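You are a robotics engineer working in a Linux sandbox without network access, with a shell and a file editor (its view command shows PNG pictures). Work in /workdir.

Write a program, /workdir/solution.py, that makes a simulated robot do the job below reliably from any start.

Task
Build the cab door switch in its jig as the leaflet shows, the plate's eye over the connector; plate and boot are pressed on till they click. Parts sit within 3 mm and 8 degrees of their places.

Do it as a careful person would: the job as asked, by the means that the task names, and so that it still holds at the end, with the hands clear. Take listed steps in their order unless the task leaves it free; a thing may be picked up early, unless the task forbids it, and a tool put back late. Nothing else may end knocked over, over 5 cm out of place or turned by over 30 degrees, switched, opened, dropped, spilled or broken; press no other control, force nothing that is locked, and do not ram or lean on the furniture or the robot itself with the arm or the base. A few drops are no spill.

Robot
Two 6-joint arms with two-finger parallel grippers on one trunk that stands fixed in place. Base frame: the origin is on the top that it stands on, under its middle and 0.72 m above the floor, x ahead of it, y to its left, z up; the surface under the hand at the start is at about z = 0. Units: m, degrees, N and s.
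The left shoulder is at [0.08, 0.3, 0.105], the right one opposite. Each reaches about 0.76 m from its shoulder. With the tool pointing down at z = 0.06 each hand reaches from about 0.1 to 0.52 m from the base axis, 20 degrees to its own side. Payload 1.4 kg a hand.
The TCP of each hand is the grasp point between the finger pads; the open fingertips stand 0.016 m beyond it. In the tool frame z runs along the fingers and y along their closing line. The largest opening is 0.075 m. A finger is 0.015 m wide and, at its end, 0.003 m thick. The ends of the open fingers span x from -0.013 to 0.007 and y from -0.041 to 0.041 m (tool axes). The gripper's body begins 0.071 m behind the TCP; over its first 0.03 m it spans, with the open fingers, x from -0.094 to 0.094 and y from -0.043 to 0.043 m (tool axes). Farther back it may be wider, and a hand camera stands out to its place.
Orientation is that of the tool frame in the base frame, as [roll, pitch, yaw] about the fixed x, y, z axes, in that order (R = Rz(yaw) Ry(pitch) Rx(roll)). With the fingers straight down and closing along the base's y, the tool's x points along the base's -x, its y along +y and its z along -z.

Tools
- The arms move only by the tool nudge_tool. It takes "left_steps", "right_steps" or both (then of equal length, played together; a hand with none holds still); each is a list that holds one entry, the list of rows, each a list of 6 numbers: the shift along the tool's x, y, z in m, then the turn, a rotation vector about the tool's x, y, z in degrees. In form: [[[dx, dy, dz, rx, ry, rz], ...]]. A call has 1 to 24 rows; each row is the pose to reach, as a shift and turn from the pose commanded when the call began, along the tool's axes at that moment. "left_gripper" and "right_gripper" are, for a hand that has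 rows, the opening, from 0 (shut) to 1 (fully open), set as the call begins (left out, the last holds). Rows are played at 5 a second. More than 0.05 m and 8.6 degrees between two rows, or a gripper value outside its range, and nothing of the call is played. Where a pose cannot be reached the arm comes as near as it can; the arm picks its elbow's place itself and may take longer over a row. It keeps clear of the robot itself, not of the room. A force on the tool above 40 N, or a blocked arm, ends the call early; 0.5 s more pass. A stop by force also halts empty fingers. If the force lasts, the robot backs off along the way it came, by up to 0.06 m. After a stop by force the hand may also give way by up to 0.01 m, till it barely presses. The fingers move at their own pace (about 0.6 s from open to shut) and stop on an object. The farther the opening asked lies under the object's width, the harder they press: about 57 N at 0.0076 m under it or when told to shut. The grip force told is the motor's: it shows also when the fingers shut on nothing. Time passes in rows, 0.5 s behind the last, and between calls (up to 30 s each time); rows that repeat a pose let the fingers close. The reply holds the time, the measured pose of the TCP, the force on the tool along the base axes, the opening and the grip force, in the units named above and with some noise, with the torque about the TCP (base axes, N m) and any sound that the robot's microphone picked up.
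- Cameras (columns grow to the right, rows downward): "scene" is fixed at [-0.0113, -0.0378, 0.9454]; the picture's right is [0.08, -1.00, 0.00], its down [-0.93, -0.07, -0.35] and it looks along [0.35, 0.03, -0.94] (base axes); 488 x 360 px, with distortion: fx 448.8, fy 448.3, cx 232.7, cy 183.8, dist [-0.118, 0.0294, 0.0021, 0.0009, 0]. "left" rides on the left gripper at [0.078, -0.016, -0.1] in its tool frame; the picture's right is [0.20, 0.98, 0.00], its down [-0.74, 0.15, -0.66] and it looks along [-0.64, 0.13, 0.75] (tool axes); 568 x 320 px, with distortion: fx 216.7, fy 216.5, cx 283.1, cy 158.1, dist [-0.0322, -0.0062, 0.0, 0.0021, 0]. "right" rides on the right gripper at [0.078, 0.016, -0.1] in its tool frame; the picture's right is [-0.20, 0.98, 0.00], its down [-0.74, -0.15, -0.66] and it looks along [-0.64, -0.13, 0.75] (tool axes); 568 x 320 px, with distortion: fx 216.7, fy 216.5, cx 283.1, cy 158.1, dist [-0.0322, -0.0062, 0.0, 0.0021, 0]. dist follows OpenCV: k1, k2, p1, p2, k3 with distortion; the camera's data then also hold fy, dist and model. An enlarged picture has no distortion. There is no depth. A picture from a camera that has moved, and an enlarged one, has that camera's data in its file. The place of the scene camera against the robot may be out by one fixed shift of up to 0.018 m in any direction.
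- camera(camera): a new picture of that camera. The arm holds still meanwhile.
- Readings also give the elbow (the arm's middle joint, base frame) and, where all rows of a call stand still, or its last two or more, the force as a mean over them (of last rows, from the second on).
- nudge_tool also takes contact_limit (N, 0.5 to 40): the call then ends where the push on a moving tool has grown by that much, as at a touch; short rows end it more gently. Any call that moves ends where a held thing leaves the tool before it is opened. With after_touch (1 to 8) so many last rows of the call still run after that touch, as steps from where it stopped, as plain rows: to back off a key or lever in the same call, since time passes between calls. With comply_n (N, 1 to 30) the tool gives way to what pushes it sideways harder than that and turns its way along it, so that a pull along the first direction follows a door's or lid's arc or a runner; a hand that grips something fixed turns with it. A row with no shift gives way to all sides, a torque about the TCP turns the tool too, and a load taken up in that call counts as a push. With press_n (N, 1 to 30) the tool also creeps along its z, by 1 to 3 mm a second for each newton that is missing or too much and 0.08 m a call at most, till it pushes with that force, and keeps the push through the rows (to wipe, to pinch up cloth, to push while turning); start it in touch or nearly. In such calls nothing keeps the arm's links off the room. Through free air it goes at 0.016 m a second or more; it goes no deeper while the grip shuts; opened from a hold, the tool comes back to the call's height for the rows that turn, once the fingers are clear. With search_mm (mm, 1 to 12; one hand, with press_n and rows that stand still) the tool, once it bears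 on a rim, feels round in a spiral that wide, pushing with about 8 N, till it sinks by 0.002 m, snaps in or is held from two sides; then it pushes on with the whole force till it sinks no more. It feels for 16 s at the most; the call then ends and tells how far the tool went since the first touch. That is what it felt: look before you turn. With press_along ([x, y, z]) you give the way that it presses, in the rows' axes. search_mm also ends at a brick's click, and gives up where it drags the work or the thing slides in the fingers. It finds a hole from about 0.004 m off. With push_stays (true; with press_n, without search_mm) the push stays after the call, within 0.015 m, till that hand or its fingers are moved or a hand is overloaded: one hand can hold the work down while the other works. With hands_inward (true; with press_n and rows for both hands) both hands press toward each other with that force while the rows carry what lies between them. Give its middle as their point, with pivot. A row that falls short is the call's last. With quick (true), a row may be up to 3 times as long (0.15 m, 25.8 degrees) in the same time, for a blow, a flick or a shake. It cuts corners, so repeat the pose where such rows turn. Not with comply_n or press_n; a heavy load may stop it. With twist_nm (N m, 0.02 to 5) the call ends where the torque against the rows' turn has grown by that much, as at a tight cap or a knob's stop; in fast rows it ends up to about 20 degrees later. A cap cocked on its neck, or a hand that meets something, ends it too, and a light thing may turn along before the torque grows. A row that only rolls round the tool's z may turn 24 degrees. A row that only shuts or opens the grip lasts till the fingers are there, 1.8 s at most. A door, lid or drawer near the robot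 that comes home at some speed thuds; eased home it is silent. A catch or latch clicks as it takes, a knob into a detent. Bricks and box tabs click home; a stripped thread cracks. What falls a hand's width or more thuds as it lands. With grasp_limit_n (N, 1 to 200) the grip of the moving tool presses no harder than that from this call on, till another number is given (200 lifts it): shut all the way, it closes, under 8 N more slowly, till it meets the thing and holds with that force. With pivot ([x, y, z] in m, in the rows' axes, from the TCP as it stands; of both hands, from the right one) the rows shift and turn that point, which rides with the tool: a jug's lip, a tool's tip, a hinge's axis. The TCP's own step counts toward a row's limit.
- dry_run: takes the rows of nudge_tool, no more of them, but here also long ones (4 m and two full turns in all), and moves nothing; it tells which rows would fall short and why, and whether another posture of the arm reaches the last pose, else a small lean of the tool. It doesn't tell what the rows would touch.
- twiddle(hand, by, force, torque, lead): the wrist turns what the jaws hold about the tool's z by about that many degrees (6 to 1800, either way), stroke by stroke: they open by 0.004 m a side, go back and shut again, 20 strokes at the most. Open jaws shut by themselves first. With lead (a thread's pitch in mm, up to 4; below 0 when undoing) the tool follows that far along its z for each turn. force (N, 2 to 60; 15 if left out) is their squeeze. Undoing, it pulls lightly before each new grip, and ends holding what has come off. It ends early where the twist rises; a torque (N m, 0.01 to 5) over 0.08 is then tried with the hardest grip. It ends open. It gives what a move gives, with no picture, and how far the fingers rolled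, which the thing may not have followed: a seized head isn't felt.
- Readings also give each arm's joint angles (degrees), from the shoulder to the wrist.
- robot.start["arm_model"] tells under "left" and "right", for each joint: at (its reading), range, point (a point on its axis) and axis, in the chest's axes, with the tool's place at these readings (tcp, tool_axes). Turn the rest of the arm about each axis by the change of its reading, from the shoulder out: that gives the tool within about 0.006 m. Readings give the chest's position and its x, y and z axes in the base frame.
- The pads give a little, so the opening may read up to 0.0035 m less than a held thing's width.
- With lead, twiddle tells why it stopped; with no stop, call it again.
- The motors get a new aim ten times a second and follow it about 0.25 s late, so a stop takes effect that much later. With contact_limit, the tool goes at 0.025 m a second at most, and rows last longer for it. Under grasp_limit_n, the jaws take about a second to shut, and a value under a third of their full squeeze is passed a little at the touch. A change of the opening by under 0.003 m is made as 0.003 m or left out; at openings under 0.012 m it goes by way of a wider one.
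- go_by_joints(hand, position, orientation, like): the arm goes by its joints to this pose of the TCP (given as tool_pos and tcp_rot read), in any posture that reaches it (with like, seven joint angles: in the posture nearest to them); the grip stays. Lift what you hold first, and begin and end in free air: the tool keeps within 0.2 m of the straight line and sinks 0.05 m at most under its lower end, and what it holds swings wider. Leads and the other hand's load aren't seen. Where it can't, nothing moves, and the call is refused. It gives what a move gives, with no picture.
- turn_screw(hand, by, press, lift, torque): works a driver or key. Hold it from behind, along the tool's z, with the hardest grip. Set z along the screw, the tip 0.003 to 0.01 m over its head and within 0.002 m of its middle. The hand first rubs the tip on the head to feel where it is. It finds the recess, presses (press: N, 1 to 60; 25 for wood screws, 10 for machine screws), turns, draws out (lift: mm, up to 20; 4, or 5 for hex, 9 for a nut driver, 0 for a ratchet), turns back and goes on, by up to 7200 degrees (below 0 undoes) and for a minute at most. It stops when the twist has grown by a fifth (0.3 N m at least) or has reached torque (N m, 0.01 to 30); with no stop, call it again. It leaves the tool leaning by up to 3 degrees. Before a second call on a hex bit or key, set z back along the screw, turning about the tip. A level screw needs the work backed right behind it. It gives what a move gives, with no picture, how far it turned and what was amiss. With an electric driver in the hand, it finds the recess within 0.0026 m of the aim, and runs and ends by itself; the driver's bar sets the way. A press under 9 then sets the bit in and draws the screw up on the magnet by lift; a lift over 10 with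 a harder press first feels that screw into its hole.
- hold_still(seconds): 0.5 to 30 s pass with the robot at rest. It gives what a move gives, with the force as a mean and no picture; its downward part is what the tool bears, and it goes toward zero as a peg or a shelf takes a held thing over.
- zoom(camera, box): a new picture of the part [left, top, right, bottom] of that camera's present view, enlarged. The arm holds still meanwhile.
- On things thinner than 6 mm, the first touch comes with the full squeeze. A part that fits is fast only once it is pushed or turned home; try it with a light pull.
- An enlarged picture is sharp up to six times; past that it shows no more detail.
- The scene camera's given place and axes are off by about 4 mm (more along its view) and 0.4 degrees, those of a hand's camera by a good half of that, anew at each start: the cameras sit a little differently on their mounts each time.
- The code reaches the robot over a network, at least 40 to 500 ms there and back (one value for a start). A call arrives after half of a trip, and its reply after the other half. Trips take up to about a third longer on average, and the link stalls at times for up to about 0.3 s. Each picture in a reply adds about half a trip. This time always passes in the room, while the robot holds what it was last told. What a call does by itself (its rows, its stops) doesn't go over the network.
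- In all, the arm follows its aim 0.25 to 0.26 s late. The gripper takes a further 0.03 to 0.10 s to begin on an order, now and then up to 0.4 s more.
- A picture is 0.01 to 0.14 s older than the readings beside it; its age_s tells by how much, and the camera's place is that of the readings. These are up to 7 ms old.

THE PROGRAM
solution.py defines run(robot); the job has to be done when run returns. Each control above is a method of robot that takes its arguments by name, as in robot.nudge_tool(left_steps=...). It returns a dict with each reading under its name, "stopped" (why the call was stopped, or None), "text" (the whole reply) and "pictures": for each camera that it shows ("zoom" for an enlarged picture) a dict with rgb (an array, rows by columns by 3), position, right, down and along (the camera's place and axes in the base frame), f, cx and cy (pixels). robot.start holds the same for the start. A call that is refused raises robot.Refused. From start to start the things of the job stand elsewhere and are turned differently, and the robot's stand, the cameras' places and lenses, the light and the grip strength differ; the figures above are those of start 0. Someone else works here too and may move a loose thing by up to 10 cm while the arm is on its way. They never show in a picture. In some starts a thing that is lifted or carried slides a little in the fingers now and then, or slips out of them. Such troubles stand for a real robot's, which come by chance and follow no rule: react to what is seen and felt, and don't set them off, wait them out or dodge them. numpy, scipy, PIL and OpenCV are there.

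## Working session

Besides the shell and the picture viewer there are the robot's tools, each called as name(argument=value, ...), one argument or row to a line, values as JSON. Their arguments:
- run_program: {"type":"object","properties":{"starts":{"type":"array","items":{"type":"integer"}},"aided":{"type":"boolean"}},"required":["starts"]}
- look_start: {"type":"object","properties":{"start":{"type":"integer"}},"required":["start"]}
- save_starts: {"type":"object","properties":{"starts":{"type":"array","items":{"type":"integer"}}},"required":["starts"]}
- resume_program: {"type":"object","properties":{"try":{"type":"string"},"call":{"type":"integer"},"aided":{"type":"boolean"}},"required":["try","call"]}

Start 0 reads:
clock: 0.0
left_tool_pos: [0.3958, 0.2955, 0.1152]
left_tcp_rot: [-179.6, -1.3, -179.9]
left_contact_force: [0.3, 0.1, 0.1]
left_moment: [-0.03, 0.01, -0.03]
left_opening: 0.0749
left_grasp_force: 0.1
left_joint angles: [0.5, 25.3, 0.0, 76.0, 80.0, 89.6, 0.5]
left_elbow: [0.193, 0.2991, 0.3441]
right_tool_pos: [0.3969, -0.2959, 0.1209]
right_tcp_rot: [179.6, -1.8, -180.0]
right_contact_force: [0.1, 0.0, 0.3]
right_moment: [-0.02, -0.05, 0.01]
right_opening: 0.0749
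right_grasp_force: 0.1
right_joint angles: [0.4, 26.3, 0.0, 73.4, 82.1, 89.6, 0.5]
right_elbow: [0.1969, -0.2991, 0.3418]
chest position: [-0.0002, 0.0, 0.105]
chest axes: [[1.0, 0.0, 0.0], [0.0, 1.0, 0.0], [0.0, 0.0, 1.0]]
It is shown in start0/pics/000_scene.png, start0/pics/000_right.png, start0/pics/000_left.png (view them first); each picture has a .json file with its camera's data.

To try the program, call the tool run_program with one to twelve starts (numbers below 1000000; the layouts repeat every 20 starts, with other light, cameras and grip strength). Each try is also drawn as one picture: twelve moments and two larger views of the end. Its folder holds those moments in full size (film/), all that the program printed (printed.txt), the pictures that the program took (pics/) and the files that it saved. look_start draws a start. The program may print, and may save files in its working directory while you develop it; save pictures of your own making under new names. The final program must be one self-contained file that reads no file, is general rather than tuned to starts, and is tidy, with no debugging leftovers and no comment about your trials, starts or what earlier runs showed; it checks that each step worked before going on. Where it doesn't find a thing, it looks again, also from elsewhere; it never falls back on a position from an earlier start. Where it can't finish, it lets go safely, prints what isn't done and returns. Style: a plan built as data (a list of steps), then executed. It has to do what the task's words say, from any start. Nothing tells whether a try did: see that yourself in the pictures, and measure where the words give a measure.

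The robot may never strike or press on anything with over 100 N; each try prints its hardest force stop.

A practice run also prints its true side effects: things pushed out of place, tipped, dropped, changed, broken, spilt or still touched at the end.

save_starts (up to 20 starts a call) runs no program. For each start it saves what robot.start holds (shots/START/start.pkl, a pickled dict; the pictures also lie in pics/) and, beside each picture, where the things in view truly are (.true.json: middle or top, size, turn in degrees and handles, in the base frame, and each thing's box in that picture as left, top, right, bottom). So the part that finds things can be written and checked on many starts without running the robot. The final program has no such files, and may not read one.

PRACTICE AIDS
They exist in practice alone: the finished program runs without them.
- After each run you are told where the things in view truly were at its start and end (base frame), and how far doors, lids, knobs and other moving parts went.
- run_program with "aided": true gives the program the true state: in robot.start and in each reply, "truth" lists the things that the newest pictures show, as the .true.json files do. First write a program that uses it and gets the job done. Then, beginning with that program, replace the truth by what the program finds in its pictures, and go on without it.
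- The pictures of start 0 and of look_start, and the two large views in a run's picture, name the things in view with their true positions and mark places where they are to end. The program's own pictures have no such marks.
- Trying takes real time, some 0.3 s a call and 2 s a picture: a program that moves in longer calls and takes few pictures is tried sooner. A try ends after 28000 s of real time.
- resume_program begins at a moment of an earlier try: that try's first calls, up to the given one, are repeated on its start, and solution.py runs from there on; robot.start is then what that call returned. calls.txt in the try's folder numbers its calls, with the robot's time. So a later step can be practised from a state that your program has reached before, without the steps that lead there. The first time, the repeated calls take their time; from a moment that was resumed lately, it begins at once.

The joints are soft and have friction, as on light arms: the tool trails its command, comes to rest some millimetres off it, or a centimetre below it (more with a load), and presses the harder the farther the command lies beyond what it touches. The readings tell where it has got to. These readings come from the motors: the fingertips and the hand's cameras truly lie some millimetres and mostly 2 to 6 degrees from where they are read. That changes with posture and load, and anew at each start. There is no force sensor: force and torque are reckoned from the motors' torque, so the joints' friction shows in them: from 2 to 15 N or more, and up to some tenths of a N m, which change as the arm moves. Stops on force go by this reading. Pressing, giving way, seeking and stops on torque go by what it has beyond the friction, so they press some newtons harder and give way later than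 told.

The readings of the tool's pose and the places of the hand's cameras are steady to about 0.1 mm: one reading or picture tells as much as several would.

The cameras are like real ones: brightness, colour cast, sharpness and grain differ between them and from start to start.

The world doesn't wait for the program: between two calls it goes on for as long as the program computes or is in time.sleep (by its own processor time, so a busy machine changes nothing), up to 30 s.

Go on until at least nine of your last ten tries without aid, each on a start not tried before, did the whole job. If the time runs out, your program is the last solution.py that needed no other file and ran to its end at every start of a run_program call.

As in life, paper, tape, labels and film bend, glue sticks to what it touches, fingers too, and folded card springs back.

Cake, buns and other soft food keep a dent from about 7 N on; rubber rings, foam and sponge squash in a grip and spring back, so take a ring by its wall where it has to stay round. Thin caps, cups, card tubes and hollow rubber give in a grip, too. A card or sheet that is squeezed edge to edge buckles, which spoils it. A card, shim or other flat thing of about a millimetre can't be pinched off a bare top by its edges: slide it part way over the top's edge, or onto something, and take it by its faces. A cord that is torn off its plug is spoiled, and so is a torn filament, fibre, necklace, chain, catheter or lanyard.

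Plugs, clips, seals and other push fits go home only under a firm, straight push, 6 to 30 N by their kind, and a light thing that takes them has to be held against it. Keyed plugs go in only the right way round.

```bash
cd /workdir; ls -laR . | head -60; nproc; free -g; python3 -c "import cv2,scipy,numpy;print(cv2.__version__,scipy.__version__,numpy.__version__)"; for f in start0/pics/*.json; do echo $f; cat $f; echo; done
```

```text
.:
total 16
drwxr-xr-x  4 agent agent 4096 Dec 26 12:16 .
drwxr-xr-x 22 root  root  4096 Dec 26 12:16 ..
drwxr-xr-x  2 agent agent 4096 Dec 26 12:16 pics
drwxr-xr-x  3 agent agent 4096 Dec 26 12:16 start0

./pics:
total 8
drwxr-xr-x 2 agent agent 4096 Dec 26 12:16 .
drwxr-xr-x 4 agent agent 4096 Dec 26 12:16 ..

./start0:
total 12
drwxr-xr-x 3 agent agent 4096 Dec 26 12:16 .
drwxr-xr-x 4 agent agent 4096 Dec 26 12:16 ..
drwxr-xr-x 2 agent agent 4096 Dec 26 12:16 pics

./start0/pics:
total 800
drwxr-xr-x 2 agent agent   4096 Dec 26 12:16 .
drwxr-xr-x 3 agent agent   4096 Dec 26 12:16 ..
-rw-r--r-- 1 agent agent    273 Jan  1  1970 000_left.json
-rw-r--r-- 1 agent agent 309377 Jan  1  1970 000_left.png
-rw-r--r-- 1 agent agent    273 Jan  1  1970 000_right.json
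-rw-r--r-- 1 agent agent 191614 Jan  1  1970 000_right.png
-rw-r--r-- 1 agent agent    277 Jan  1  1970 000_scene.json
-rw-r--r-- 1 agent agent 291123 Jan  1  1970 000_scene.png
2
               total        used        free      shared  buff/cache   available
Mem:               3           0           3           0           0           3
Swap:              0           0           0
4.12.0 1.16.1 2.3.5
start0/pics/000_left.json
{"position": [0.32, 0.2796, 0.2173], "right": [-0.2051, 0.9787, -0.0011], "down": [0.7531, 0.1586, 0.6385], "along": [0.6251, 0.1301, -0.7696], "f": 216.7, "cx": 283.1, "cy": 158.1, "fy": 216.5, "dist": [-0.0322, -0.0062, 0.0, 0.0021, 0], "model": "radial", "age_s": 0.046}
start0/pics/000_right.json
{"position": [0.3219, -0.28, 0.2244], "right": [0.2025, 0.9793, 0.0011], "down": [0.759, -0.1577, 0.6317], "along": [0.6188, -0.1272, -0.7752], "f": 216.7, "cx": 283.1, "cy": 158.1, "fy": 216.5, "dist": [-0.0322, -0.0062, 0.0, 0.0021, 0], "model": "radial", "age_s": 0.022}
start0/pics/000_scene.json
{"position": [-0.0113, -0.0378, 0.9454], "right": [0.0794, -0.9968, 0.0], "down": [-0.9346, -0.0744, -0.3478], "along": [0.3467, 0.0276, -0.9376], "f": 448.8, "cx": 232.7, "cy": 183.8, "fy": 448.3, "dist": [-0.118, 0.0294, 0.0021, 0.0009, 0], "model": "radial", "age_s": 0.026}
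```

View /workdir/start0/pics/000_scene.png

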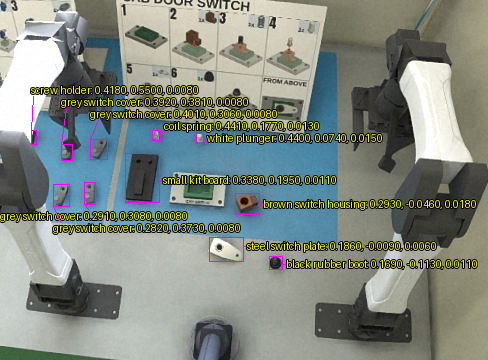

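View /workdir/start0/pics/000_right.png

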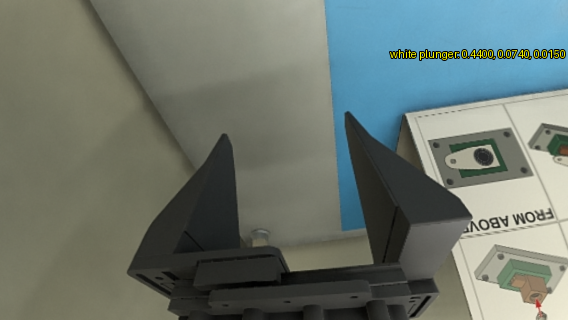

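View /workdir/start0/pics/000_left.png

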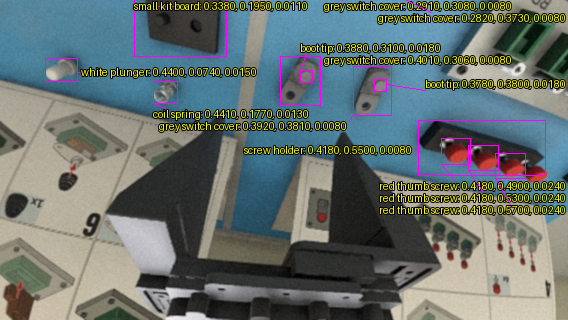

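save_starts(
  starts=[0,1,2,3,4,5,6,7,8,9,10,11,12,13,14,15,16,17,18,19],
)

```text
shots/0: start.pkl, pics/000_scene.true.json, pics/000_right.true.json, pics/000_left.true.json
shots/1: start.pkl, pics/000_scene.true.json, pics/000_right.true.json, pics/000_left.true.json
shots/2: start.pkl, pics/000_scene.true.json, pics/000_right.true.json, pics/000_left.true.json
shots/3: start.pkl, pics/000_scene.true.json, pics/000_right.true.json, pics/000_left.true.json
shots/4: start.pkl, pics/000_scene.true.json, pics/000_right.true.json, pics/000_left.true.json
shots/5: start.pkl, pics/000_scene.true.json, pics/000_right.true.json, pics/000_left.true.json
shots/6: start.pkl, pics/000_scene.true.json, pics/000_right.true.json, pics/000_left.true.json
shots/7: start.pkl, pics/000_scene.true.json, pics/000_right.true.json, pics/000_left.true.json
shots/8: start.pkl, pics/000_scene.true.json, pics/000_right.true.json, pics/000_left.true.json
shots/9: start.pkl, pics/000_scene.true.json, pics/000_right.true.json, pics/000_left.true.json
shots/10: start.pkl, pics/000_scene.true.json, pics/000_right.true.json, pics/000_left.true.json
shots/11: start.pkl, pics/000_scene.true.json, pics/000_right.true.json, pics/000_left.true.json
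shots/12: start.pkl, pics/000_scene.true.json, pics/000_right.true.json, pics/000_left.true.json
shots/13: start.pkl, pics/000_scene.true.json, pics/000_right.true.json, pics/000_left.true.json
shots/14: start.pkl, pics/000_scene.true.json, pics/000_right.true.json, pics/000_left.true.json
shots/15: start.pkl, pics/000_scene.true.json, pics/000_right.true.json, pics/000_left.true.json
shots/16: start.pkl, pics/000_scene.true.json, pics/000_right.true.json, pics/000_left.true.json
shots/17: start.pkl, pics/000_scene.true.json, pics/000_right.true.json, pics/000_left.true.json
shots/18: start.pkl, pics/000_scene.true.json, pics/000_right.true.json, pics/000_left.true.json
shots/19: start.pkl, pics/000_scene.true.json, pics/000_right.true.json, pics/000_left.true.json
```

look_start(
  start=1,
)

```text
clock: 0.0
left_tool_pos: [0.3972, 0.2955, 0.1157]
left_tcp_rot: [-179.5, -0.7, -180.0]
left_contact_force: [0.1, -0.2, 0.4]
left_moment: [0.02, -0.01, 0.01]
left_opening: 0.0751
left_grasp_force: 0.1
left_joint angles: [0.5, 25.2, 0.0, 76.0, 79.5, 89.5, 0.5]
left_elbow: [0.192, 0.2991, 0.3439]
right_tool_pos: [0.3968, -0.2959, 0.1211]
right_tcp_rot: [179.7, -1.8, -179.9]
right_contact_force: [-0.1, 0.1, 0.6]
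right_moment: [0.02, 0.01, -0.02]
right_opening: 0.0751
right_grasp_force: 0.1
right_joint angles: [0.5, 26.2, 0.0, 73.5, 82.1, 89.7, 0.3]
right_elbow: [0.1972, -0.2989, 0.3422]
chest position: [-0.0, 0.0, 0.1049]
chest axes: [[1.0, 0.0, 0.0], [0.0, 1.0, 0.0], [0.0, 0.0, 1.0]]
pictures: runs/002_start1/pics/000_scene.png, runs/002_start1/pics/000_right.png, runs/002_start1/pics/000_left.png
```

```bash
cd /workdir; ls -R shots/0 runs; cat shots/0/pics/000_scene.true.json; echo; python3 -c "
import pickle
d=pickle.load(open('shots/0/start.pkl','rb'))
for k,v in d.items():
    if k=='pictures':
        for c,p in v.items(): print(c,{a:(b if a!='rgb' else b.shape) for a,b in p.items()})
    else: print(k,repr(v))
"
```

```text
runs:
002_start1

runs/002_start1:
pics

runs/002_start1/pics:
000_left.json
000_left.png
000_right.json
000_right.png
000_scene.json
000_scene.png

shots/0:
pics
start.pkl

shots/0/pics:
000_left.json
000_left.png
000_left.true.json
000_right.json
000_right.png
000_right.true.json
000_scene.json
000_scene.png
000_scene.true.json
{"time_s": 0.0, "things": [{"name": "brown switch housing", "centre": [0.293, -0.046, 0.018], "size": [0.044, 0.028, 0.036], "yaw": -62.0, "tilt": 0, "foot_top_z": [0.0, 0.036], "box": [235, 193, 259, 214]}, {"name": "coil spring", "centre": [0.441, 0.177, 0.013], "size": [0.014, 0.014, 0.025], "yaw": -111.0, "tilt": 0, "foot_top_z": [0.0, 0.025], "box": [152, 130, 160, 140]}, {"name": "white plunger", "centre": [0.44, 0.074, 0.015], "size": [0.016, 0.016, 0.031], "yaw": -130.0, "tilt": 0, "foot_top_z": [0.0, 0.031], "box": [196, 133, 203, 143]}, {"name": "steel switch plate", "centre": [0.186, -0.009, 0.006], "size": [0.069, 0.035, 0.016], "yaw": -108.0, "tilt": 12, "foot_top_z": [-0.009, 0.021], "box": [209, 237, 243, 261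]}, {"name": "black rubber boot", "centre": [0.169, -0.113, 0.011], "size": [0.026, 0.026, 0.022], "yaw": -22.0, "tilt": 0, "foot_top_z": [0.0, 0.022], "box": [269, 256, 282, 269]}, {"name": "boot tip", "centre": [0.388, 0.31, 0.018], "handles": [[0.388, 0.31, 0.02]], "moves": "slides", "axis": [0.0, 0.0, -1.0], "now": 0.0, "shut_open": [0.0, 0.004]}, {"name": "grey switch cover", "centre": [0.401, 0.306, 0.008], "size": [0.05, 0.022, 0.015], "yaw": -16.0, "tilt": 0, "foot_top_z": [0.0, 0.015], "box": [90, 139, 107, 159]}, {"name": "boot tip", "centre": [0.378, 0.38, 0.018], "handles": [[0.378, 0.38, 0.02]], "moves": "slides", "axis": [0.0, 0.0, -1.0], "now": 0.0, "shut_open": [0.0, 0.004]}, {"name": "grey switch cover", "centre": [0.392, 0.381, 0.008], "size": [0.05, 0.022, 0.015], "yaw": 6.0, "tilt": 0, "foot_top_z": [0.0, 0.015], "box": [61, 144, 72, 160]}, {"name": "grey switch cover", "centre": [0.291, 0.308, 0.008], "size": [0.05, 0.022, 0.015], "yaw": 11.0, "tilt": 0, "foot_top_z": [0.0, 0.015], "box": [84, 182, 95, 204]}, {"name": "small kit board", "centre": [0.338, 0.195, 0.011], "size": [0.06, 0.11, 0.022], "yaw": -90.0, "tilt": 0, "foot_top_z": [0.0, 0.022], "box": [125, 153, 159, 202]}, {"name": "grey switch cover", "centre": [0.282, 0.373, 0.008], "size": [0.05, 0.022, 0.015], "yaw": -10.0, "tilt": 0, "foot_top_z": [0.0, 0.015], "box": [53, 184, 69, 206]}, {"name": "red thumb screw", "centre": [0.418, 0.49, 0.024], "size": [0.02, 0.02, 0.037], "yaw": -90.0, "tilt": 0, "foot_top_z": [0.005, 0.042]}, {"name": "red thumb screw", "centre": [0.418, 0.53, 0.024], "size": [0.02, 0.02, 0.037], "yaw": -90.0, "tilt": 0, "foot_top_z": [0.005, 0.042]}, {"name": "screw holder", "centre": [0.418, 0.55, 0.008], "size": [0.16, 0.032, 0.016], "yaw": -90.0, "tilt": 0, "foot_top_z":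 [0.0, 0.016], "box": [31, 130, 36, 144]}, {"name": "red thumb screw", "centre": [0.418, 0.57, 0.024], "size": [0.02, 0.02, 0.037], "yaw": -90.0, "tilt": 0, "foot_top_z": [0.005, 0.042]}]}
stopped None
text 'clock: 0.0\nleft_tool_pos: [0.3958, 0.2955, 0.1152]\nleft_tcp_rot: [-179.6, -1.3, -179.9]\nleft_contact_force: [0.3, 0.1, 0.1]\nleft_moment: [-0.03, 0.01, -0.03]\nleft_opening: 0.0749\nleft_grasp_force: 0.1\nleft_joint angles: [0.5, 25.3, 0.0, 76.0, 80.0, 89.6, 0.5]\nleft_elbow: [0.193, 0.2991, 0.3441]\nright_tool_pos: [0.3969, -0.2959, 0.1209]\nright_tcp_rot: [179.6, -1.8, -180.0]\nright_contact_force: [0.1, 0.0, 0.3]\nright_moment: [-0.02, -0.05, 0.01]\nright_opening: 0.0749\nright_grasp_force: 0.1\nright_joint angles: [0.4, 26.3, 0.0, 73.4, 82.1, 89.6, 0.5]\nright_elbow: [0.1969, -0.2991, 0.3418]\nchest position: [-0.0002, 0.0, 0.105]\nchest axes: [[1.0, 0.0, 0.0], [0.0, 1.0, 0.0], [0.0, 0.0, 1.0]]'
clock 0.0
left_tool_pos [0.3958, 0.2955, 0.1152]
left_tcp_rot [-179.6, -1.3, -179.9]
left_contact_force [0.3, 0.1, 0.1]
left_moment [-0.03, 0.01, -0.03]
left_opening 0.0749
left_grasp_force 0.1
left_joint angles [0.5, 25.3, 0.0, 76.0, 80.0, 89.6, 0.5]
left_elbow [0.193, 0.2991, 0.3441]
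right_tool_pos [0.3969, -0.2959, 0.1209]
right_tcp_rot [179.6, -1.8, -180.0]
right_contact_force [0.1, 0.0, 0.3]
right_moment [-0.02, -0.05, 0.01]
right_opening 0.0749
right_grasp_force 0.1
right_joint angles [0.4, 26.3, 0.0, 73.4, 82.1, 89.6, 0.5]
right_elbow [0.1969, -0.2991, 0.3418]
chest position [-0.0002, 0.0, 0.105]
chest axes [[1.0, 0.0, 0.0], [0.0, 1.0, 0.0], [0.0, 0.0, 1.0]]
scene {'position': array([-0.0113, -0.0378,  0.9454]), 'right': array([ 0.0794, -0.9968,  0.    ]), 'down': array([-0.9346, -0.0744, -0.3478]), 'along': array([ 0.3467,  0.0276, -0.9376]), 'f': 448.8, 'cx': 232.7, 'cy': 183.8, 'fy': 448.3, 'dist': array([-0.118 ,  0.0294,  0.0021,  0.0009,  0.    ]), 'model': 'radial', 'age_s': 0.026, 'rgb': (360, 488, 3)}
right {'position': array([ 0.3219, -0.28  ,  0.2244]), 'right': array([0.2025, 0.9793, 0.0011]), 'down': array([ 0.759 , -0.1577,  0.6317]), 'along': array([ 0.6188, -0.1272, -0.7752]), 'f': 216.7, 'cx': 283.1, 'cy': 158.1, 'fy': 216.5, 'dist': array([-0.0322, -0.0062,  0.    ,  0.0021,  0.    ]), 'model': 'radial', 'age_s': 0.022, 'rgb': (320, 568, 3)}
left {'position': array([0.32  , 0.2796, 0.2173]), 'right': array([-0.2051,  0.9787, -0.0011]), 'down': array([0.7531, 0.1586, 0.6385]), 'along': array([ 0.6251,  0.1301, -0.7696]), 'f': 216.7, 'cx': 283.1, 'cy': 158.1, 'fy': 216.5, 'dist': array([-0.0322, -0.0062,  0.    ,  0.0021,  0.    ]), 'model': 'radial', 'age_s': 0.046, 'rgb': (320, 568, 3)}
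arm_model {'left': {'at': [0.47, 25.33, 0.0, 75.96, 79.96, 89.6, 0.54], 'range': [[-148.0, 173.0], [-88.0, 118.0], [0.0, 0.0], [2.0, 175.0], [-88.0, 88.0], [2.0, 178.0], [-118.0, 118.0]], 'point': [[0.06, 0.3, -0.0409], [0.08, 0.2998, 0.0], [0.08, 0.2998, 0.0], [0.1929, 0.2989, 0.2387], [0.4449, 0.2968, 0.2495], [0.4828, 0.2965, 0.1747], [0.4425, 0.2966, 0.1403]], 'axis': [[0.0, 0.0, -1.0], [0.0082, 1.0, 0.0], [0.0, 0.0, 0.0], [0.0082, 1.0, 0.0], [0.0082, 1.0, 0.0], [0.9997, -0.0082, -0.0219], [0.0219, 0.0068, 0.9997]], 'slides': [False, False, False, False, False, False, False], 'tcp': [0.3957, 0.2957, 0.0103], 'tool_axes': [[-0.9998, -0.0012, 0.0219], [-0.0013, 1.0, -0.0067], [-0.0219, -0.0068, -0.9997]]}, 'right': {'at': [0.43, 26.28, 0.0, 73.37, 82.11, 89.59, 0.46], 'range': [[-148.0, 173.0], [-88.0, 118.0], [0.0, 0.0], [2.0, 175.0], [-88.0, 88.0], [2.0, 178.0], [-118.0, 118.0]], 'point': [[0.06, -0.3, -0.0409], [0.08, -0.2998, 0.0], [0.08, -0.2998, 0.0], [0.1969, -0.2989, 0.2367], [0.4485, -0.297, 0.2548], [0.4857, -0.2968, 0.1796], [0.4451, -0.2968, 0.1456]], 'axis': [[0.0, 0.0, 1.0], [-0.0076, 1.0, 0.0], [0.0, 0.0, 0.0], [-0.0076, 1.0, 0.0], [-0.0076, 1.0, 0.0], [-0.9995, -0.0076, 0.0308], [-0.0308, 0.0069, -0.9995]], 'slides': [False, False, False, False, False, False, False], 'tcp': [0.3971, -0.2959, 0.016], 'tool_axes': [[-0.9995, 0.0005, 0.0308], [0.0008, 1.0, 0.0069], [-0.0308, 0.0069, -0.9995]]}}
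```

View /workdir/runs/002_start1/pics/000_scene.png

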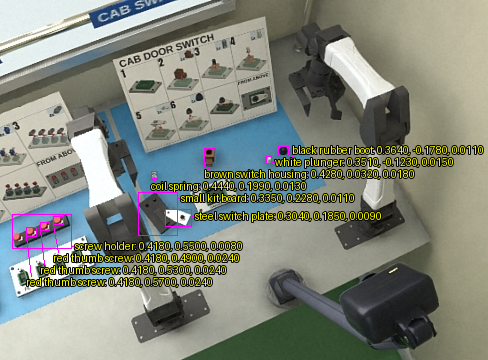

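```bash
cd /workdir; mkdir -p tmp; cat > tmp/mont.py <<'E'
import pickle,cv2,numpy as np,json
for g in range(5):
    ims=[]
    for s in range(g*4,g*4+4):
        d=pickle.load(open(f'shots/{s}/start.pkl','rb'))
        im=d['pictures']['scene']['rgb'][:,:,::-1].copy()
        im=cv2.resize(im,None,fx=2,fy=2,interpolation=cv2.INTER_CUBIC)
        cv2.putText(im,str(s),(10,30),0,1,(0,0,255),2)
        ims.append(im)
    print([i.shape for i in ims])
    cv2.imwrite(f'tmp/m{g}.png',np.vstack([np.hstack(ims[:2]),np.hstack(ims[2:])]))
for s in range(20):
    d=pickle.load(open(f'shots/{s}/start.pkl','rb'))
    p=d['pictures']['scene']
    print(s,p['position'],p['along'],p['f'],d['left_tool_pos'],d['right_tool_pos'], d['chest position'])
    th={}
    for c in ['scene','left','right']:
        for t in json.load(open(f'shots/{s}/pics/000_{c}.true.json'))['things']:
            th[(t['name'],tuple(t['centre']))]=t
    for t in th.values():
        if t['name'] in ('brown switch housing','coil spring','white plunger','steel switch plate','black rubber boot','small kit board') or not any(w in t['name'] for w in ['cover','tip','screw']):
            print('   ',t['name'],t['centre'],t.get('size'),t.get('yaw'),t.get('tilt'))
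E
python3 tmp/mont.py
```

```text
[(720, 976, 3), (720, 976, 3), (720, 976, 3), (720, 976, 3)]
[(720, 976, 3), (720, 976, 3), (720, 976, 3), (720, 976, 3)]
[(720, 976, 3), (720, 976, 3), (720, 976, 3), (720, 976, 3)]
[(720, 976, 3), (720, 976, 3), (720, 976, 3), (720, 976, 3)]
[(720, 976, 3), (720, 976, 3), (720, 976, 3), (720, 976, 3)]
0 [-0.0113 -0.0378  0.9454] [ 0.3467  0.0276 -0.9376] 448.8 [0.3958, 0.2955, 0.1152] [0.3969, -0.2959, 0.1209] [-0.0002, 0.0, 0.105]
    brown switch housing [0.293, -0.046, 0.018] [0.044, 0.028, 0.036] -62.0 0
    coil spring [0.441, 0.177, 0.013] [0.014, 0.014, 0.025] -111.0 0
    white plunger [0.44, 0.074, 0.015] [0.016, 0.016, 0.031] -130.0 0
    steel switch plate [0.186, -0.009, 0.006] [0.069, 0.035, 0.016] -108.0 12
    black rubber boot [0.169, -0.113, 0.011] [0.026, 0.026, 0.022] -22.0 0
    small kit board [0.338, 0.195, 0.011] [0.06, 0.11, 0.022] -90.0 0
1 [-0.0895  0.2059  1.2057] [ 0.3327 -0.1482 -0.9313] 448.8 [0.3972, 0.2955, 0.1157] [0.3968, -0.2959, 0.1211] [-0.0, 0.0, 0.1049]
    brown switch housing [0.428, 0.032, 0.018] [0.044, 0.028, 0.036] 155.0 0
    coil spring [0.444, 0.199, 0.013] [0.014, 0.014, 0.025] 51.0 0
    white plunger [0.351, -0.123, 0.015] [0.016, 0.016, 0.031] 57.0 0
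    steel switch plate [0.304, 0.185, 0.009] [0.069, 0.035, 0.016] 45.0 2
    black rubber boot [0.364, -0.178, 0.011] [0.026, 0.026, 0.022] 117.0 0
    small kit board [0.335, 0.228, 0.011] [0.06, 0.11, 0.022] -75.0 0
2 [-0.1671  0.9793  1.3372] [ 0.2549 -0.6082 -0.7517] 448.8 [0.3969, 0.2957, 0.1273] [0.3061, -0.296, 0.1254] [-0.0, 0.0001, 0.105]
    brown switch housing [0.19, 0.21, 0.018] [0.044, 0.028, 0.036] -129.0 0
    coil spring [0.292, -0.096, 0.013] [0.014, 0.014, 0.025] 55.0 0
    white plunger [0.242, -0.111, 0.015] [0.016, 0.016, 0.031] 25.0 0
    steel switch plate [0.338, 0.216, 0.006] [0.069, 0.035, 0.016] -37.0 12
    black rubber boot [0.178, -0.207, 0.011] [0.026, 0.026, 0.022] 109.0 0
    small kit board [0.288, 0.145, 0.011] [0.06, 0.11, 0.022] -90.0 0
3 [-0.1312  0.5448  0.7853] [ 0.3604 -0.6542 -0.6649] 424.6 [0.3984, 0.2959, 0.1206] [0.3967, -0.2964, 0.121] [-0.0002, -0.0, 0.1051]
    brown switch housing [0.104, -0.161, 0.018] [0.044, 0.028, 0.036] 130.0 0
    coil spring [0.278, -0.192, 0.013] [0.014, 0.014, 0.025] 153.0 0
    white plunger [0.194, 0.053, 0.015] [0.016, 0.016, 0.031] 66.0 0
    steel switch plate [0.256, -0.105, 0.009] [0.069, 0.035, 0.016] 131.0 20
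    black rubber boot [0.214, -0.003, 0.011] [0.026, 0.026, 0.022] -14.0 0
    leaflet [0.587, 0.4, 0.133] [0.42, 0.193, 0.265] -90.0 0
    leaflet [0.571, -0.126, 0.133] [0.42, 0.193, 0.265] -91.0 0
4 [-0.0771  0.4353  0.8159] [ 0.3519 -0.6229 -0.6987] 405.7 [0.396, 0.2962, 0.1152] [0.3968, -0.2962, 0.1208] [-0.0001, 0.0001, 0.1051]
    brown switch housing [0.113, -0.131, 0.018] [0.044, 0.028, 0.036] 14.0 0
    coil spring [0.304, -0.171, 0.013] [0.014, 0.014, 0.025] 99.0 0
    white plunger [0.366, -0.25, 0.015] [0.016, 0.016, 0.031] 76.0 0
    steel switch plate [0.191, -0.08, 0.006] [0.069, 0.035, 0.016] 119.0 12
    black rubber boot [0.265, -0.116, 0.011] [0.026, 0.026, 0.022] -80.0 0
    small kit board [0.338, 0.095, 0.011] [0.06, 0.11, 0.022] -90.0 0
5 [-0.0947  0.4742  0.7608] [ 0.3554 -0.6649 -0.6569] 448.8 [0.3969, 0.2957, 0.1265] [0.3995, -0.2959, 0.1266] [-0.0001, -0.0002, 0.1049]
    brown switch housing [0.368, -0.103, 0.018] [0.044, 0.028, 0.036] -93.0 0
    coil spring [0.2, -0.153, 0.013] [0.014, 0.014, 0.025] 41.0 0
    white plunger [0.242, -0.219, 0.015] [0.016, 0.016, 0.031] 52.0 0
    steel switch plate [0.285, -0.03, 0.013] [0.069, 0.035, 0.016] -1.0 18
    black rubber boot [0.125, -0.127, 0.011] [0.026, 0.026, 0.022] 109.0 0
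    leaflet [0.537, 0.4, 0.133] [0.42, 0.193, 0.265] -90.0 0
6 [ 0.1091 -0.0071  0.9781] [ 0.1552 -0.008  -0.9878] 365.0 [0.398, 0.2959, 0.1168] [0.3975, -0.2956, 0.1206] [-0.0, -0.0001, 0.1049]
    brown switch housing [0.288, -0.07, 0.018] [0.044, 0.028, 0.036] -89.0 0
    coil spring [0.336, 0.148, 0.007] [0.014, 0.014, 0.025] -177.0 90
    white plunger [0.387, 0.003, 0.015] [0.016, 0.016, 0.031] -106.0 0
    steel switch plate [0.207, 0.006, 0.006] [0.069, 0.035, 0.016] 92.0 12
    black rubber boot [0.381, -0.101, 0.011] [0.026, 0.026, 0.022] -21.0 0
    small kit board [0.338, 0.195, 0.011] [0.06, 0.11, 0.022] -90.0 0
7 [-0.3337  0.4599  0.6267] [ 0.5637 -0.5904 -0.5777] 448.8 [0.3884, 0.2206, 0.115] [0.3978, -0.2951, 0.1334] [-0.0, 0.0, 0.1049]
    brown switch housing [0.351, -0.065, 0.018] [0.044, 0.028, 0.036] 75.0 0
    coil spring [0.295, 0.11, 0.013] [0.014, 0.014, 0.025] -103.0 0
    white plunger [0.17, -0.136, 0.015] [0.016, 0.016, 0.031] 75.0 0
    steel switch plate [0.122, 0.203, 0.015] [0.069, 0.035, 0.016] -90.0 15
    black rubber boot [0.084, -0.048, 0.011] [0.026, 0.026, 0.022] -33.0 0
    small kit board [0.168, 0.176, 0.011] [0.06, 0.11, 0.022] -81.0 0
    leaflet [0.501, -0.053, 0.133] [0.42, 0.193, 0.265] -89.0 0
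8 [ 0.0832 -0.038   0.9904] [ 0.0955 -0.0241 -0.9951] 344.9 [0.3975, 0.2959, 0.1255] [0.3978, -0.2962, 0.1257] [-0.0001, 0.0, 0.105]
    brown switch housing [0.132, -0.221, 0.018] [0.044, 0.028, 0.036] -50.0 0
    white plunger [0.194, 0.122, 0.015] [0.016, 0.016, 0.031] -78.0 0
    steel switch plate [0.162, 0.016, 0.006] [0.069, 0.035, 0.016] 130.0 12
    black rubber boot [0.32, -0.301, 0.011] [0.026, 0.026, 0.022] -77.0 0
    leaflet [0.537, 0.45, 0.133] [0.42, 0.193, 0.265] -90.0 0
    small kit board [0.288, 0.095, 0.011] [0.06, 0.11, 0.022] -90.0 0
9 [-0.0267  0.0596  0.9958] [ 0.1852  0.0056 -0.9827] 408.0 [0.3976, 0.2962, 0.1318] [0.3992, -0.2965, 0.1278] [0.0001, -0.0001, 0.105]
    brown switch housing [0.167, -0.096, 0.018] [0.044, 0.028, 0.036] 90.0 0
    coil spring [0.152, 0.247, 0.013] [0.014, 0.014, 0.025] -148.0 0
    white plunger [0.338, 0.066, 0.015] [0.016, 0.016, 0.031] 93.0 0
    steel switch plate [0.115, 0.108, 0.006] [0.069, 0.035, 0.016] -144.0 12
    black rubber boot [0.314, 0.115, 0.011] [0.026, 0.026, 0.022] -169.0 0
    leaflet [0.488, 0.111, 0.133] [0.42, 0.193, 0.265] -92.0 0
    small kit board [0.238, 0.195, 0.011] [0.06, 0.11, 0.022] -90.0 0
    leaflet [0.493, 0.549, 0.133] [0.42, 0.193, 0.265] -89.0 0
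10 [ 0.1243 -0.1341  0.9599] [ 0.1746  0.1291 -0.9761] 332.2 [0.3972, 0.2959, 0.1155] [0.3978, -0.2953, 0.1207] [0.0, -0.0, 0.105]
    brown switch housing [0.167, -0.043, 0.018] [0.044, 0.028, 0.036] -173.0 0
    coil spring [0.427, 0.238, 0.013] [0.014, 0.014, 0.025] -102.0 0
    white plunger [0.406, 0.0, 0.015] [0.016, 0.016, 0.031] -20.0 0
    steel switch plate [0.337, -0.063, 0.006] [0.069, 0.035, 0.016] -79.0 12
    black rubber boot [0.398, -0.048, 0.011] [0.026, 0.026, 0.022] -64.0 0
    small kit board [0.338, 0.195, 0.011] [0.06, 0.11, 0.022] -90.0 0
11 [-0.0895 -0.0437  0.9512] [ 0.2928  0.0906 -0.9519] 368.3 [0.3975, 0.2957, 0.1116] [0.3988, -0.2955, 0.1196] [-0.0002, -0.0001, 0.1051]
    brown switch housing [0.157, -0.163, 0.018] [0.044, 0.028, 0.036] -129.0 0
    coil spring [0.345, -0.048, 0.013] [0.014, 0.014, 0.025] 171.0 0
    white plunger [0.283, 0.194, 0.015] [0.016, 0.016, 0.031] -152.0 0
    steel switch plate [0.228, -0.019, 0.01] [0.069, 0.035, 0.016] 111.0 24
    black rubber boot [0.351, -0.12, 0.011] [0.026, 0.026, 0.022] -136.0 0
    small kit board [0.288, 0.145, 0.011] [0.06, 0.11, 0.022] -90.0 0
12 [-0.08    0.0834  0.9482] [ 0.3282 -0.1422 -0.9338] 448.8 [0.3964, 0.2964, 0.1317] [0.3975, -0.2972, 0.1266] [-0.0, -0.0, 0.105]
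    brown switch housing [0.197, -0.151, 0.018] [0.044, 0.028, 0.036] 81.0 0
    coil spring [0.3, -0.094, 0.013] [0.014, 0.014, 0.025] -131.0 0
    white plunger [0.309, 0.071, 0.015] [0.016, 0.016, 0.031] 145.0 0
    steel switch plate [0.282, -0.009, 0.009] [0.069, 0.035, 0.016] 17.0 18
    black rubber boot [0.208, -0.081, 0.011] [0.026, 0.026, 0.022] 165.0 0
    leaflet [0.487, 0.5, 0.133] [0.42, 0.193, 0.265] -90.0 0
    small kit board [0.238, 0.145, 0.011] [0.06, 0.11, 0.022] -90.0 0
    leaflet [0.482, -0.013, 0.133] [0.42, 0.193, 0.265] -92.0 0
13 [-0.2292  0.334   0.7607] [ 0.4833 -0.4683 -0.7397] 448.8 [0.3049, 0.2966, 0.1272] [0.3063, -0.2974, 0.1254] [-0.0, -0.0002, 0.105]
    brown switch housing [0.187, -0.074, 0.018] [0.044, 0.028, 0.036] 124.0 0
    coil spring [0.278, -0.008, 0.013] [0.014, 0.014, 0.025] 36.0 0
    white plunger [0.228, -0.13, 0.015] [0.016, 0.016, 0.031] 38.0 0
    steel switch plate [0.273, 0.237, 0.006] [0.069, 0.035, 0.016] 113.0 12
    black rubber boot [0.289, 0.057, 0.011] [0.026, 0.026, 0.022] -8.0 0
    small kit board [0.195, 0.179, 0.011] [0.06, 0.11, 0.022] -96.0 0
14 [-0.1877  0.6081  0.5666] [ 0.4362 -0.7501 -0.4971] 448.8 [0.388, 0.2207, 0.1229] [0.3056, -0.2965, 0.1257] [0.0002, 0.0001, 0.105]
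    brown switch housing [0.159, -0.106, 0.018] [0.044, 0.028, 0.036] 60.0 0
    coil spring [0.252, 0.0, 0.023] [0.014, 0.014, 0.025] -90.0 0
    white plunger [0.1, 0.099, 0.015] [0.016, 0.016, 0.031] 118.0 0
    steel switch plate [0.106, 0.011, 0.006] [0.069, 0.035, 0.016] -147.0 12
    black rubber boot [0.233, -0.105, 0.011] [0.026, 0.026, 0.022] -44.0 0
    small kit board [0.238, 0.145, 0.011] [0.06, 0.11, 0.022] -90.0 0
    leaflet [0.406, -0.102, 0.133] [0.42, 0.193, 0.265] -90.0 0
15 [-0.0536  0.5288  0.7434] [ 0.3714 -0.6403 -0.6723] 448.8 [0.3979, 0.2952, 0.1082] [0.3982, -0.2962, 0.1205] [0.0, -0.0, 0.105]
    brown switch housing [0.227, 0.099, 0.018] [0.044, 0.028, 0.036] -75.0 0
    coil spring [0.207, 0.04, 0.013] [0.014, 0.014, 0.025] 28.0 0
    white plunger [0.402, 0.021, 0.015] [0.016, 0.016, 0.031] -163.0 0
    steel switch plate [0.406, -0.046, 0.006] [0.069, 0.035, 0.016] 94.0 12
    black rubber boot [0.302, -0.092, 0.011] [0.026, 0.026, 0.022] 58.0 0
    small kit board [0.338, 0.145, 0.011] [0.06, 0.11, 0.022] -90.0 0
16 [0.1179 0.1153 0.9498] [ 0.1408 -0.1673 -0.9758] 404.8 [0.3957, 0.2965, 0.115] [0.3972, -0.2959, 0.1204] [-0.0001, 0.0, 0.1051]
    brown switch housing [0.187, -0.143, 0.018] [0.044, 0.028, 0.036] -101.0 0
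    coil spring [0.245, -0.128, 0.013] [0.014, 0.014, 0.025] -120.0 0
    white plunger [0.226, 0.004, 0.015] [0.016, 0.016, 0.031] -22.0 0
    steel switch plate [0.368, 0.181, 0.006] [0.069, 0.035, 0.016] -131.0 12
    black rubber boot [0.384, -0.01, 0.011] [0.026, 0.026, 0.022] -52.0 0
    small kit board [0.342, 0.122, 0.011] [0.06, 0.11, 0.022] -96.0 0
17 [ 0.1165 -0.0585  0.9698] [ 0.213   0.062  -0.9751] 387.8 [0.3987, 0.2956, 0.1269] [0.3977, -0.2956, 0.1268] [0.0002, 0.0001, 0.105]
    brown switch housing [0.443, -0.083, 0.018] [0.044, 0.028, 0.036] 110.0 0
    coil spring [0.446, 0.207, 0.013] [0.014, 0.014, 0.025] 52.0 0
    white plunger [0.329, -0.077, 0.015] [0.016, 0.016, 0.031] 20.0 0
    steel switch plate [0.226, 0.161, 0.006] [0.069, 0.035, 0.016] 63.0 12
    black rubber boot [0.242, 0.035, 0.011] [0.026, 0.026, 0.022] -25.0 0
    small kit board [0.338, 0.195, 0.011] [0.06, 0.11, 0.022] -90.0 0
18 [-0.111   0.7067  1.0595] [ 0.253  -0.58   -0.7744] 448.8 [0.3943, 0.2959, 0.1151] [0.3974, -0.2958, 0.1206] [0.0, 0.0001, 0.1049]
    brown switch housing [0.14, -0.025, 0.018] [0.044, 0.028, 0.036] -141.0 0
    coil spring [0.254, 0.259, 0.013] [0.014, 0.014, 0.025] 91.0 0
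    white plunger [0.308, -0.038, 0.015] [0.016, 0.016, 0.031] -96.0 0
    steel switch plate [0.196, 0.061, 0.006] [0.069, 0.035, 0.016] -158.0 12
    black rubber boot [0.267, -0.117, 0.011] [0.026, 0.026, 0.022] -5.0 0
    small kit board [0.288, 0.195, 0.011] [0.06, 0.11, 0.022] -90.0 0
19 [-0.0158  0.7092  0.3009] [ 0.4123 -0.8854 -0.2147] 448.8 [0.397, 0.2956, 0.131] [0.399, -0.2964, 0.127] [0.0, -0.0001, 0.105]
    brown switch housing [0.301, 0.081, 0.018] [0.044, 0.028, 0.036] 7.0 0
    coil spring [0.397, 0.099, 0.023] [0.014, 0.014, 0.025] 20.0 0
    white plunger [0.391, -0.045, 0.015] [0.016, 0.016, 0.031] 87.0 0
    steel switch plate [0.283, 0.151, 0.006] [0.069, 0.035, 0.016] -136.0 12
    black rubber boot [0.31, -0.154, 0.011] [0.026, 0.026, 0.022] -70.0 0
```

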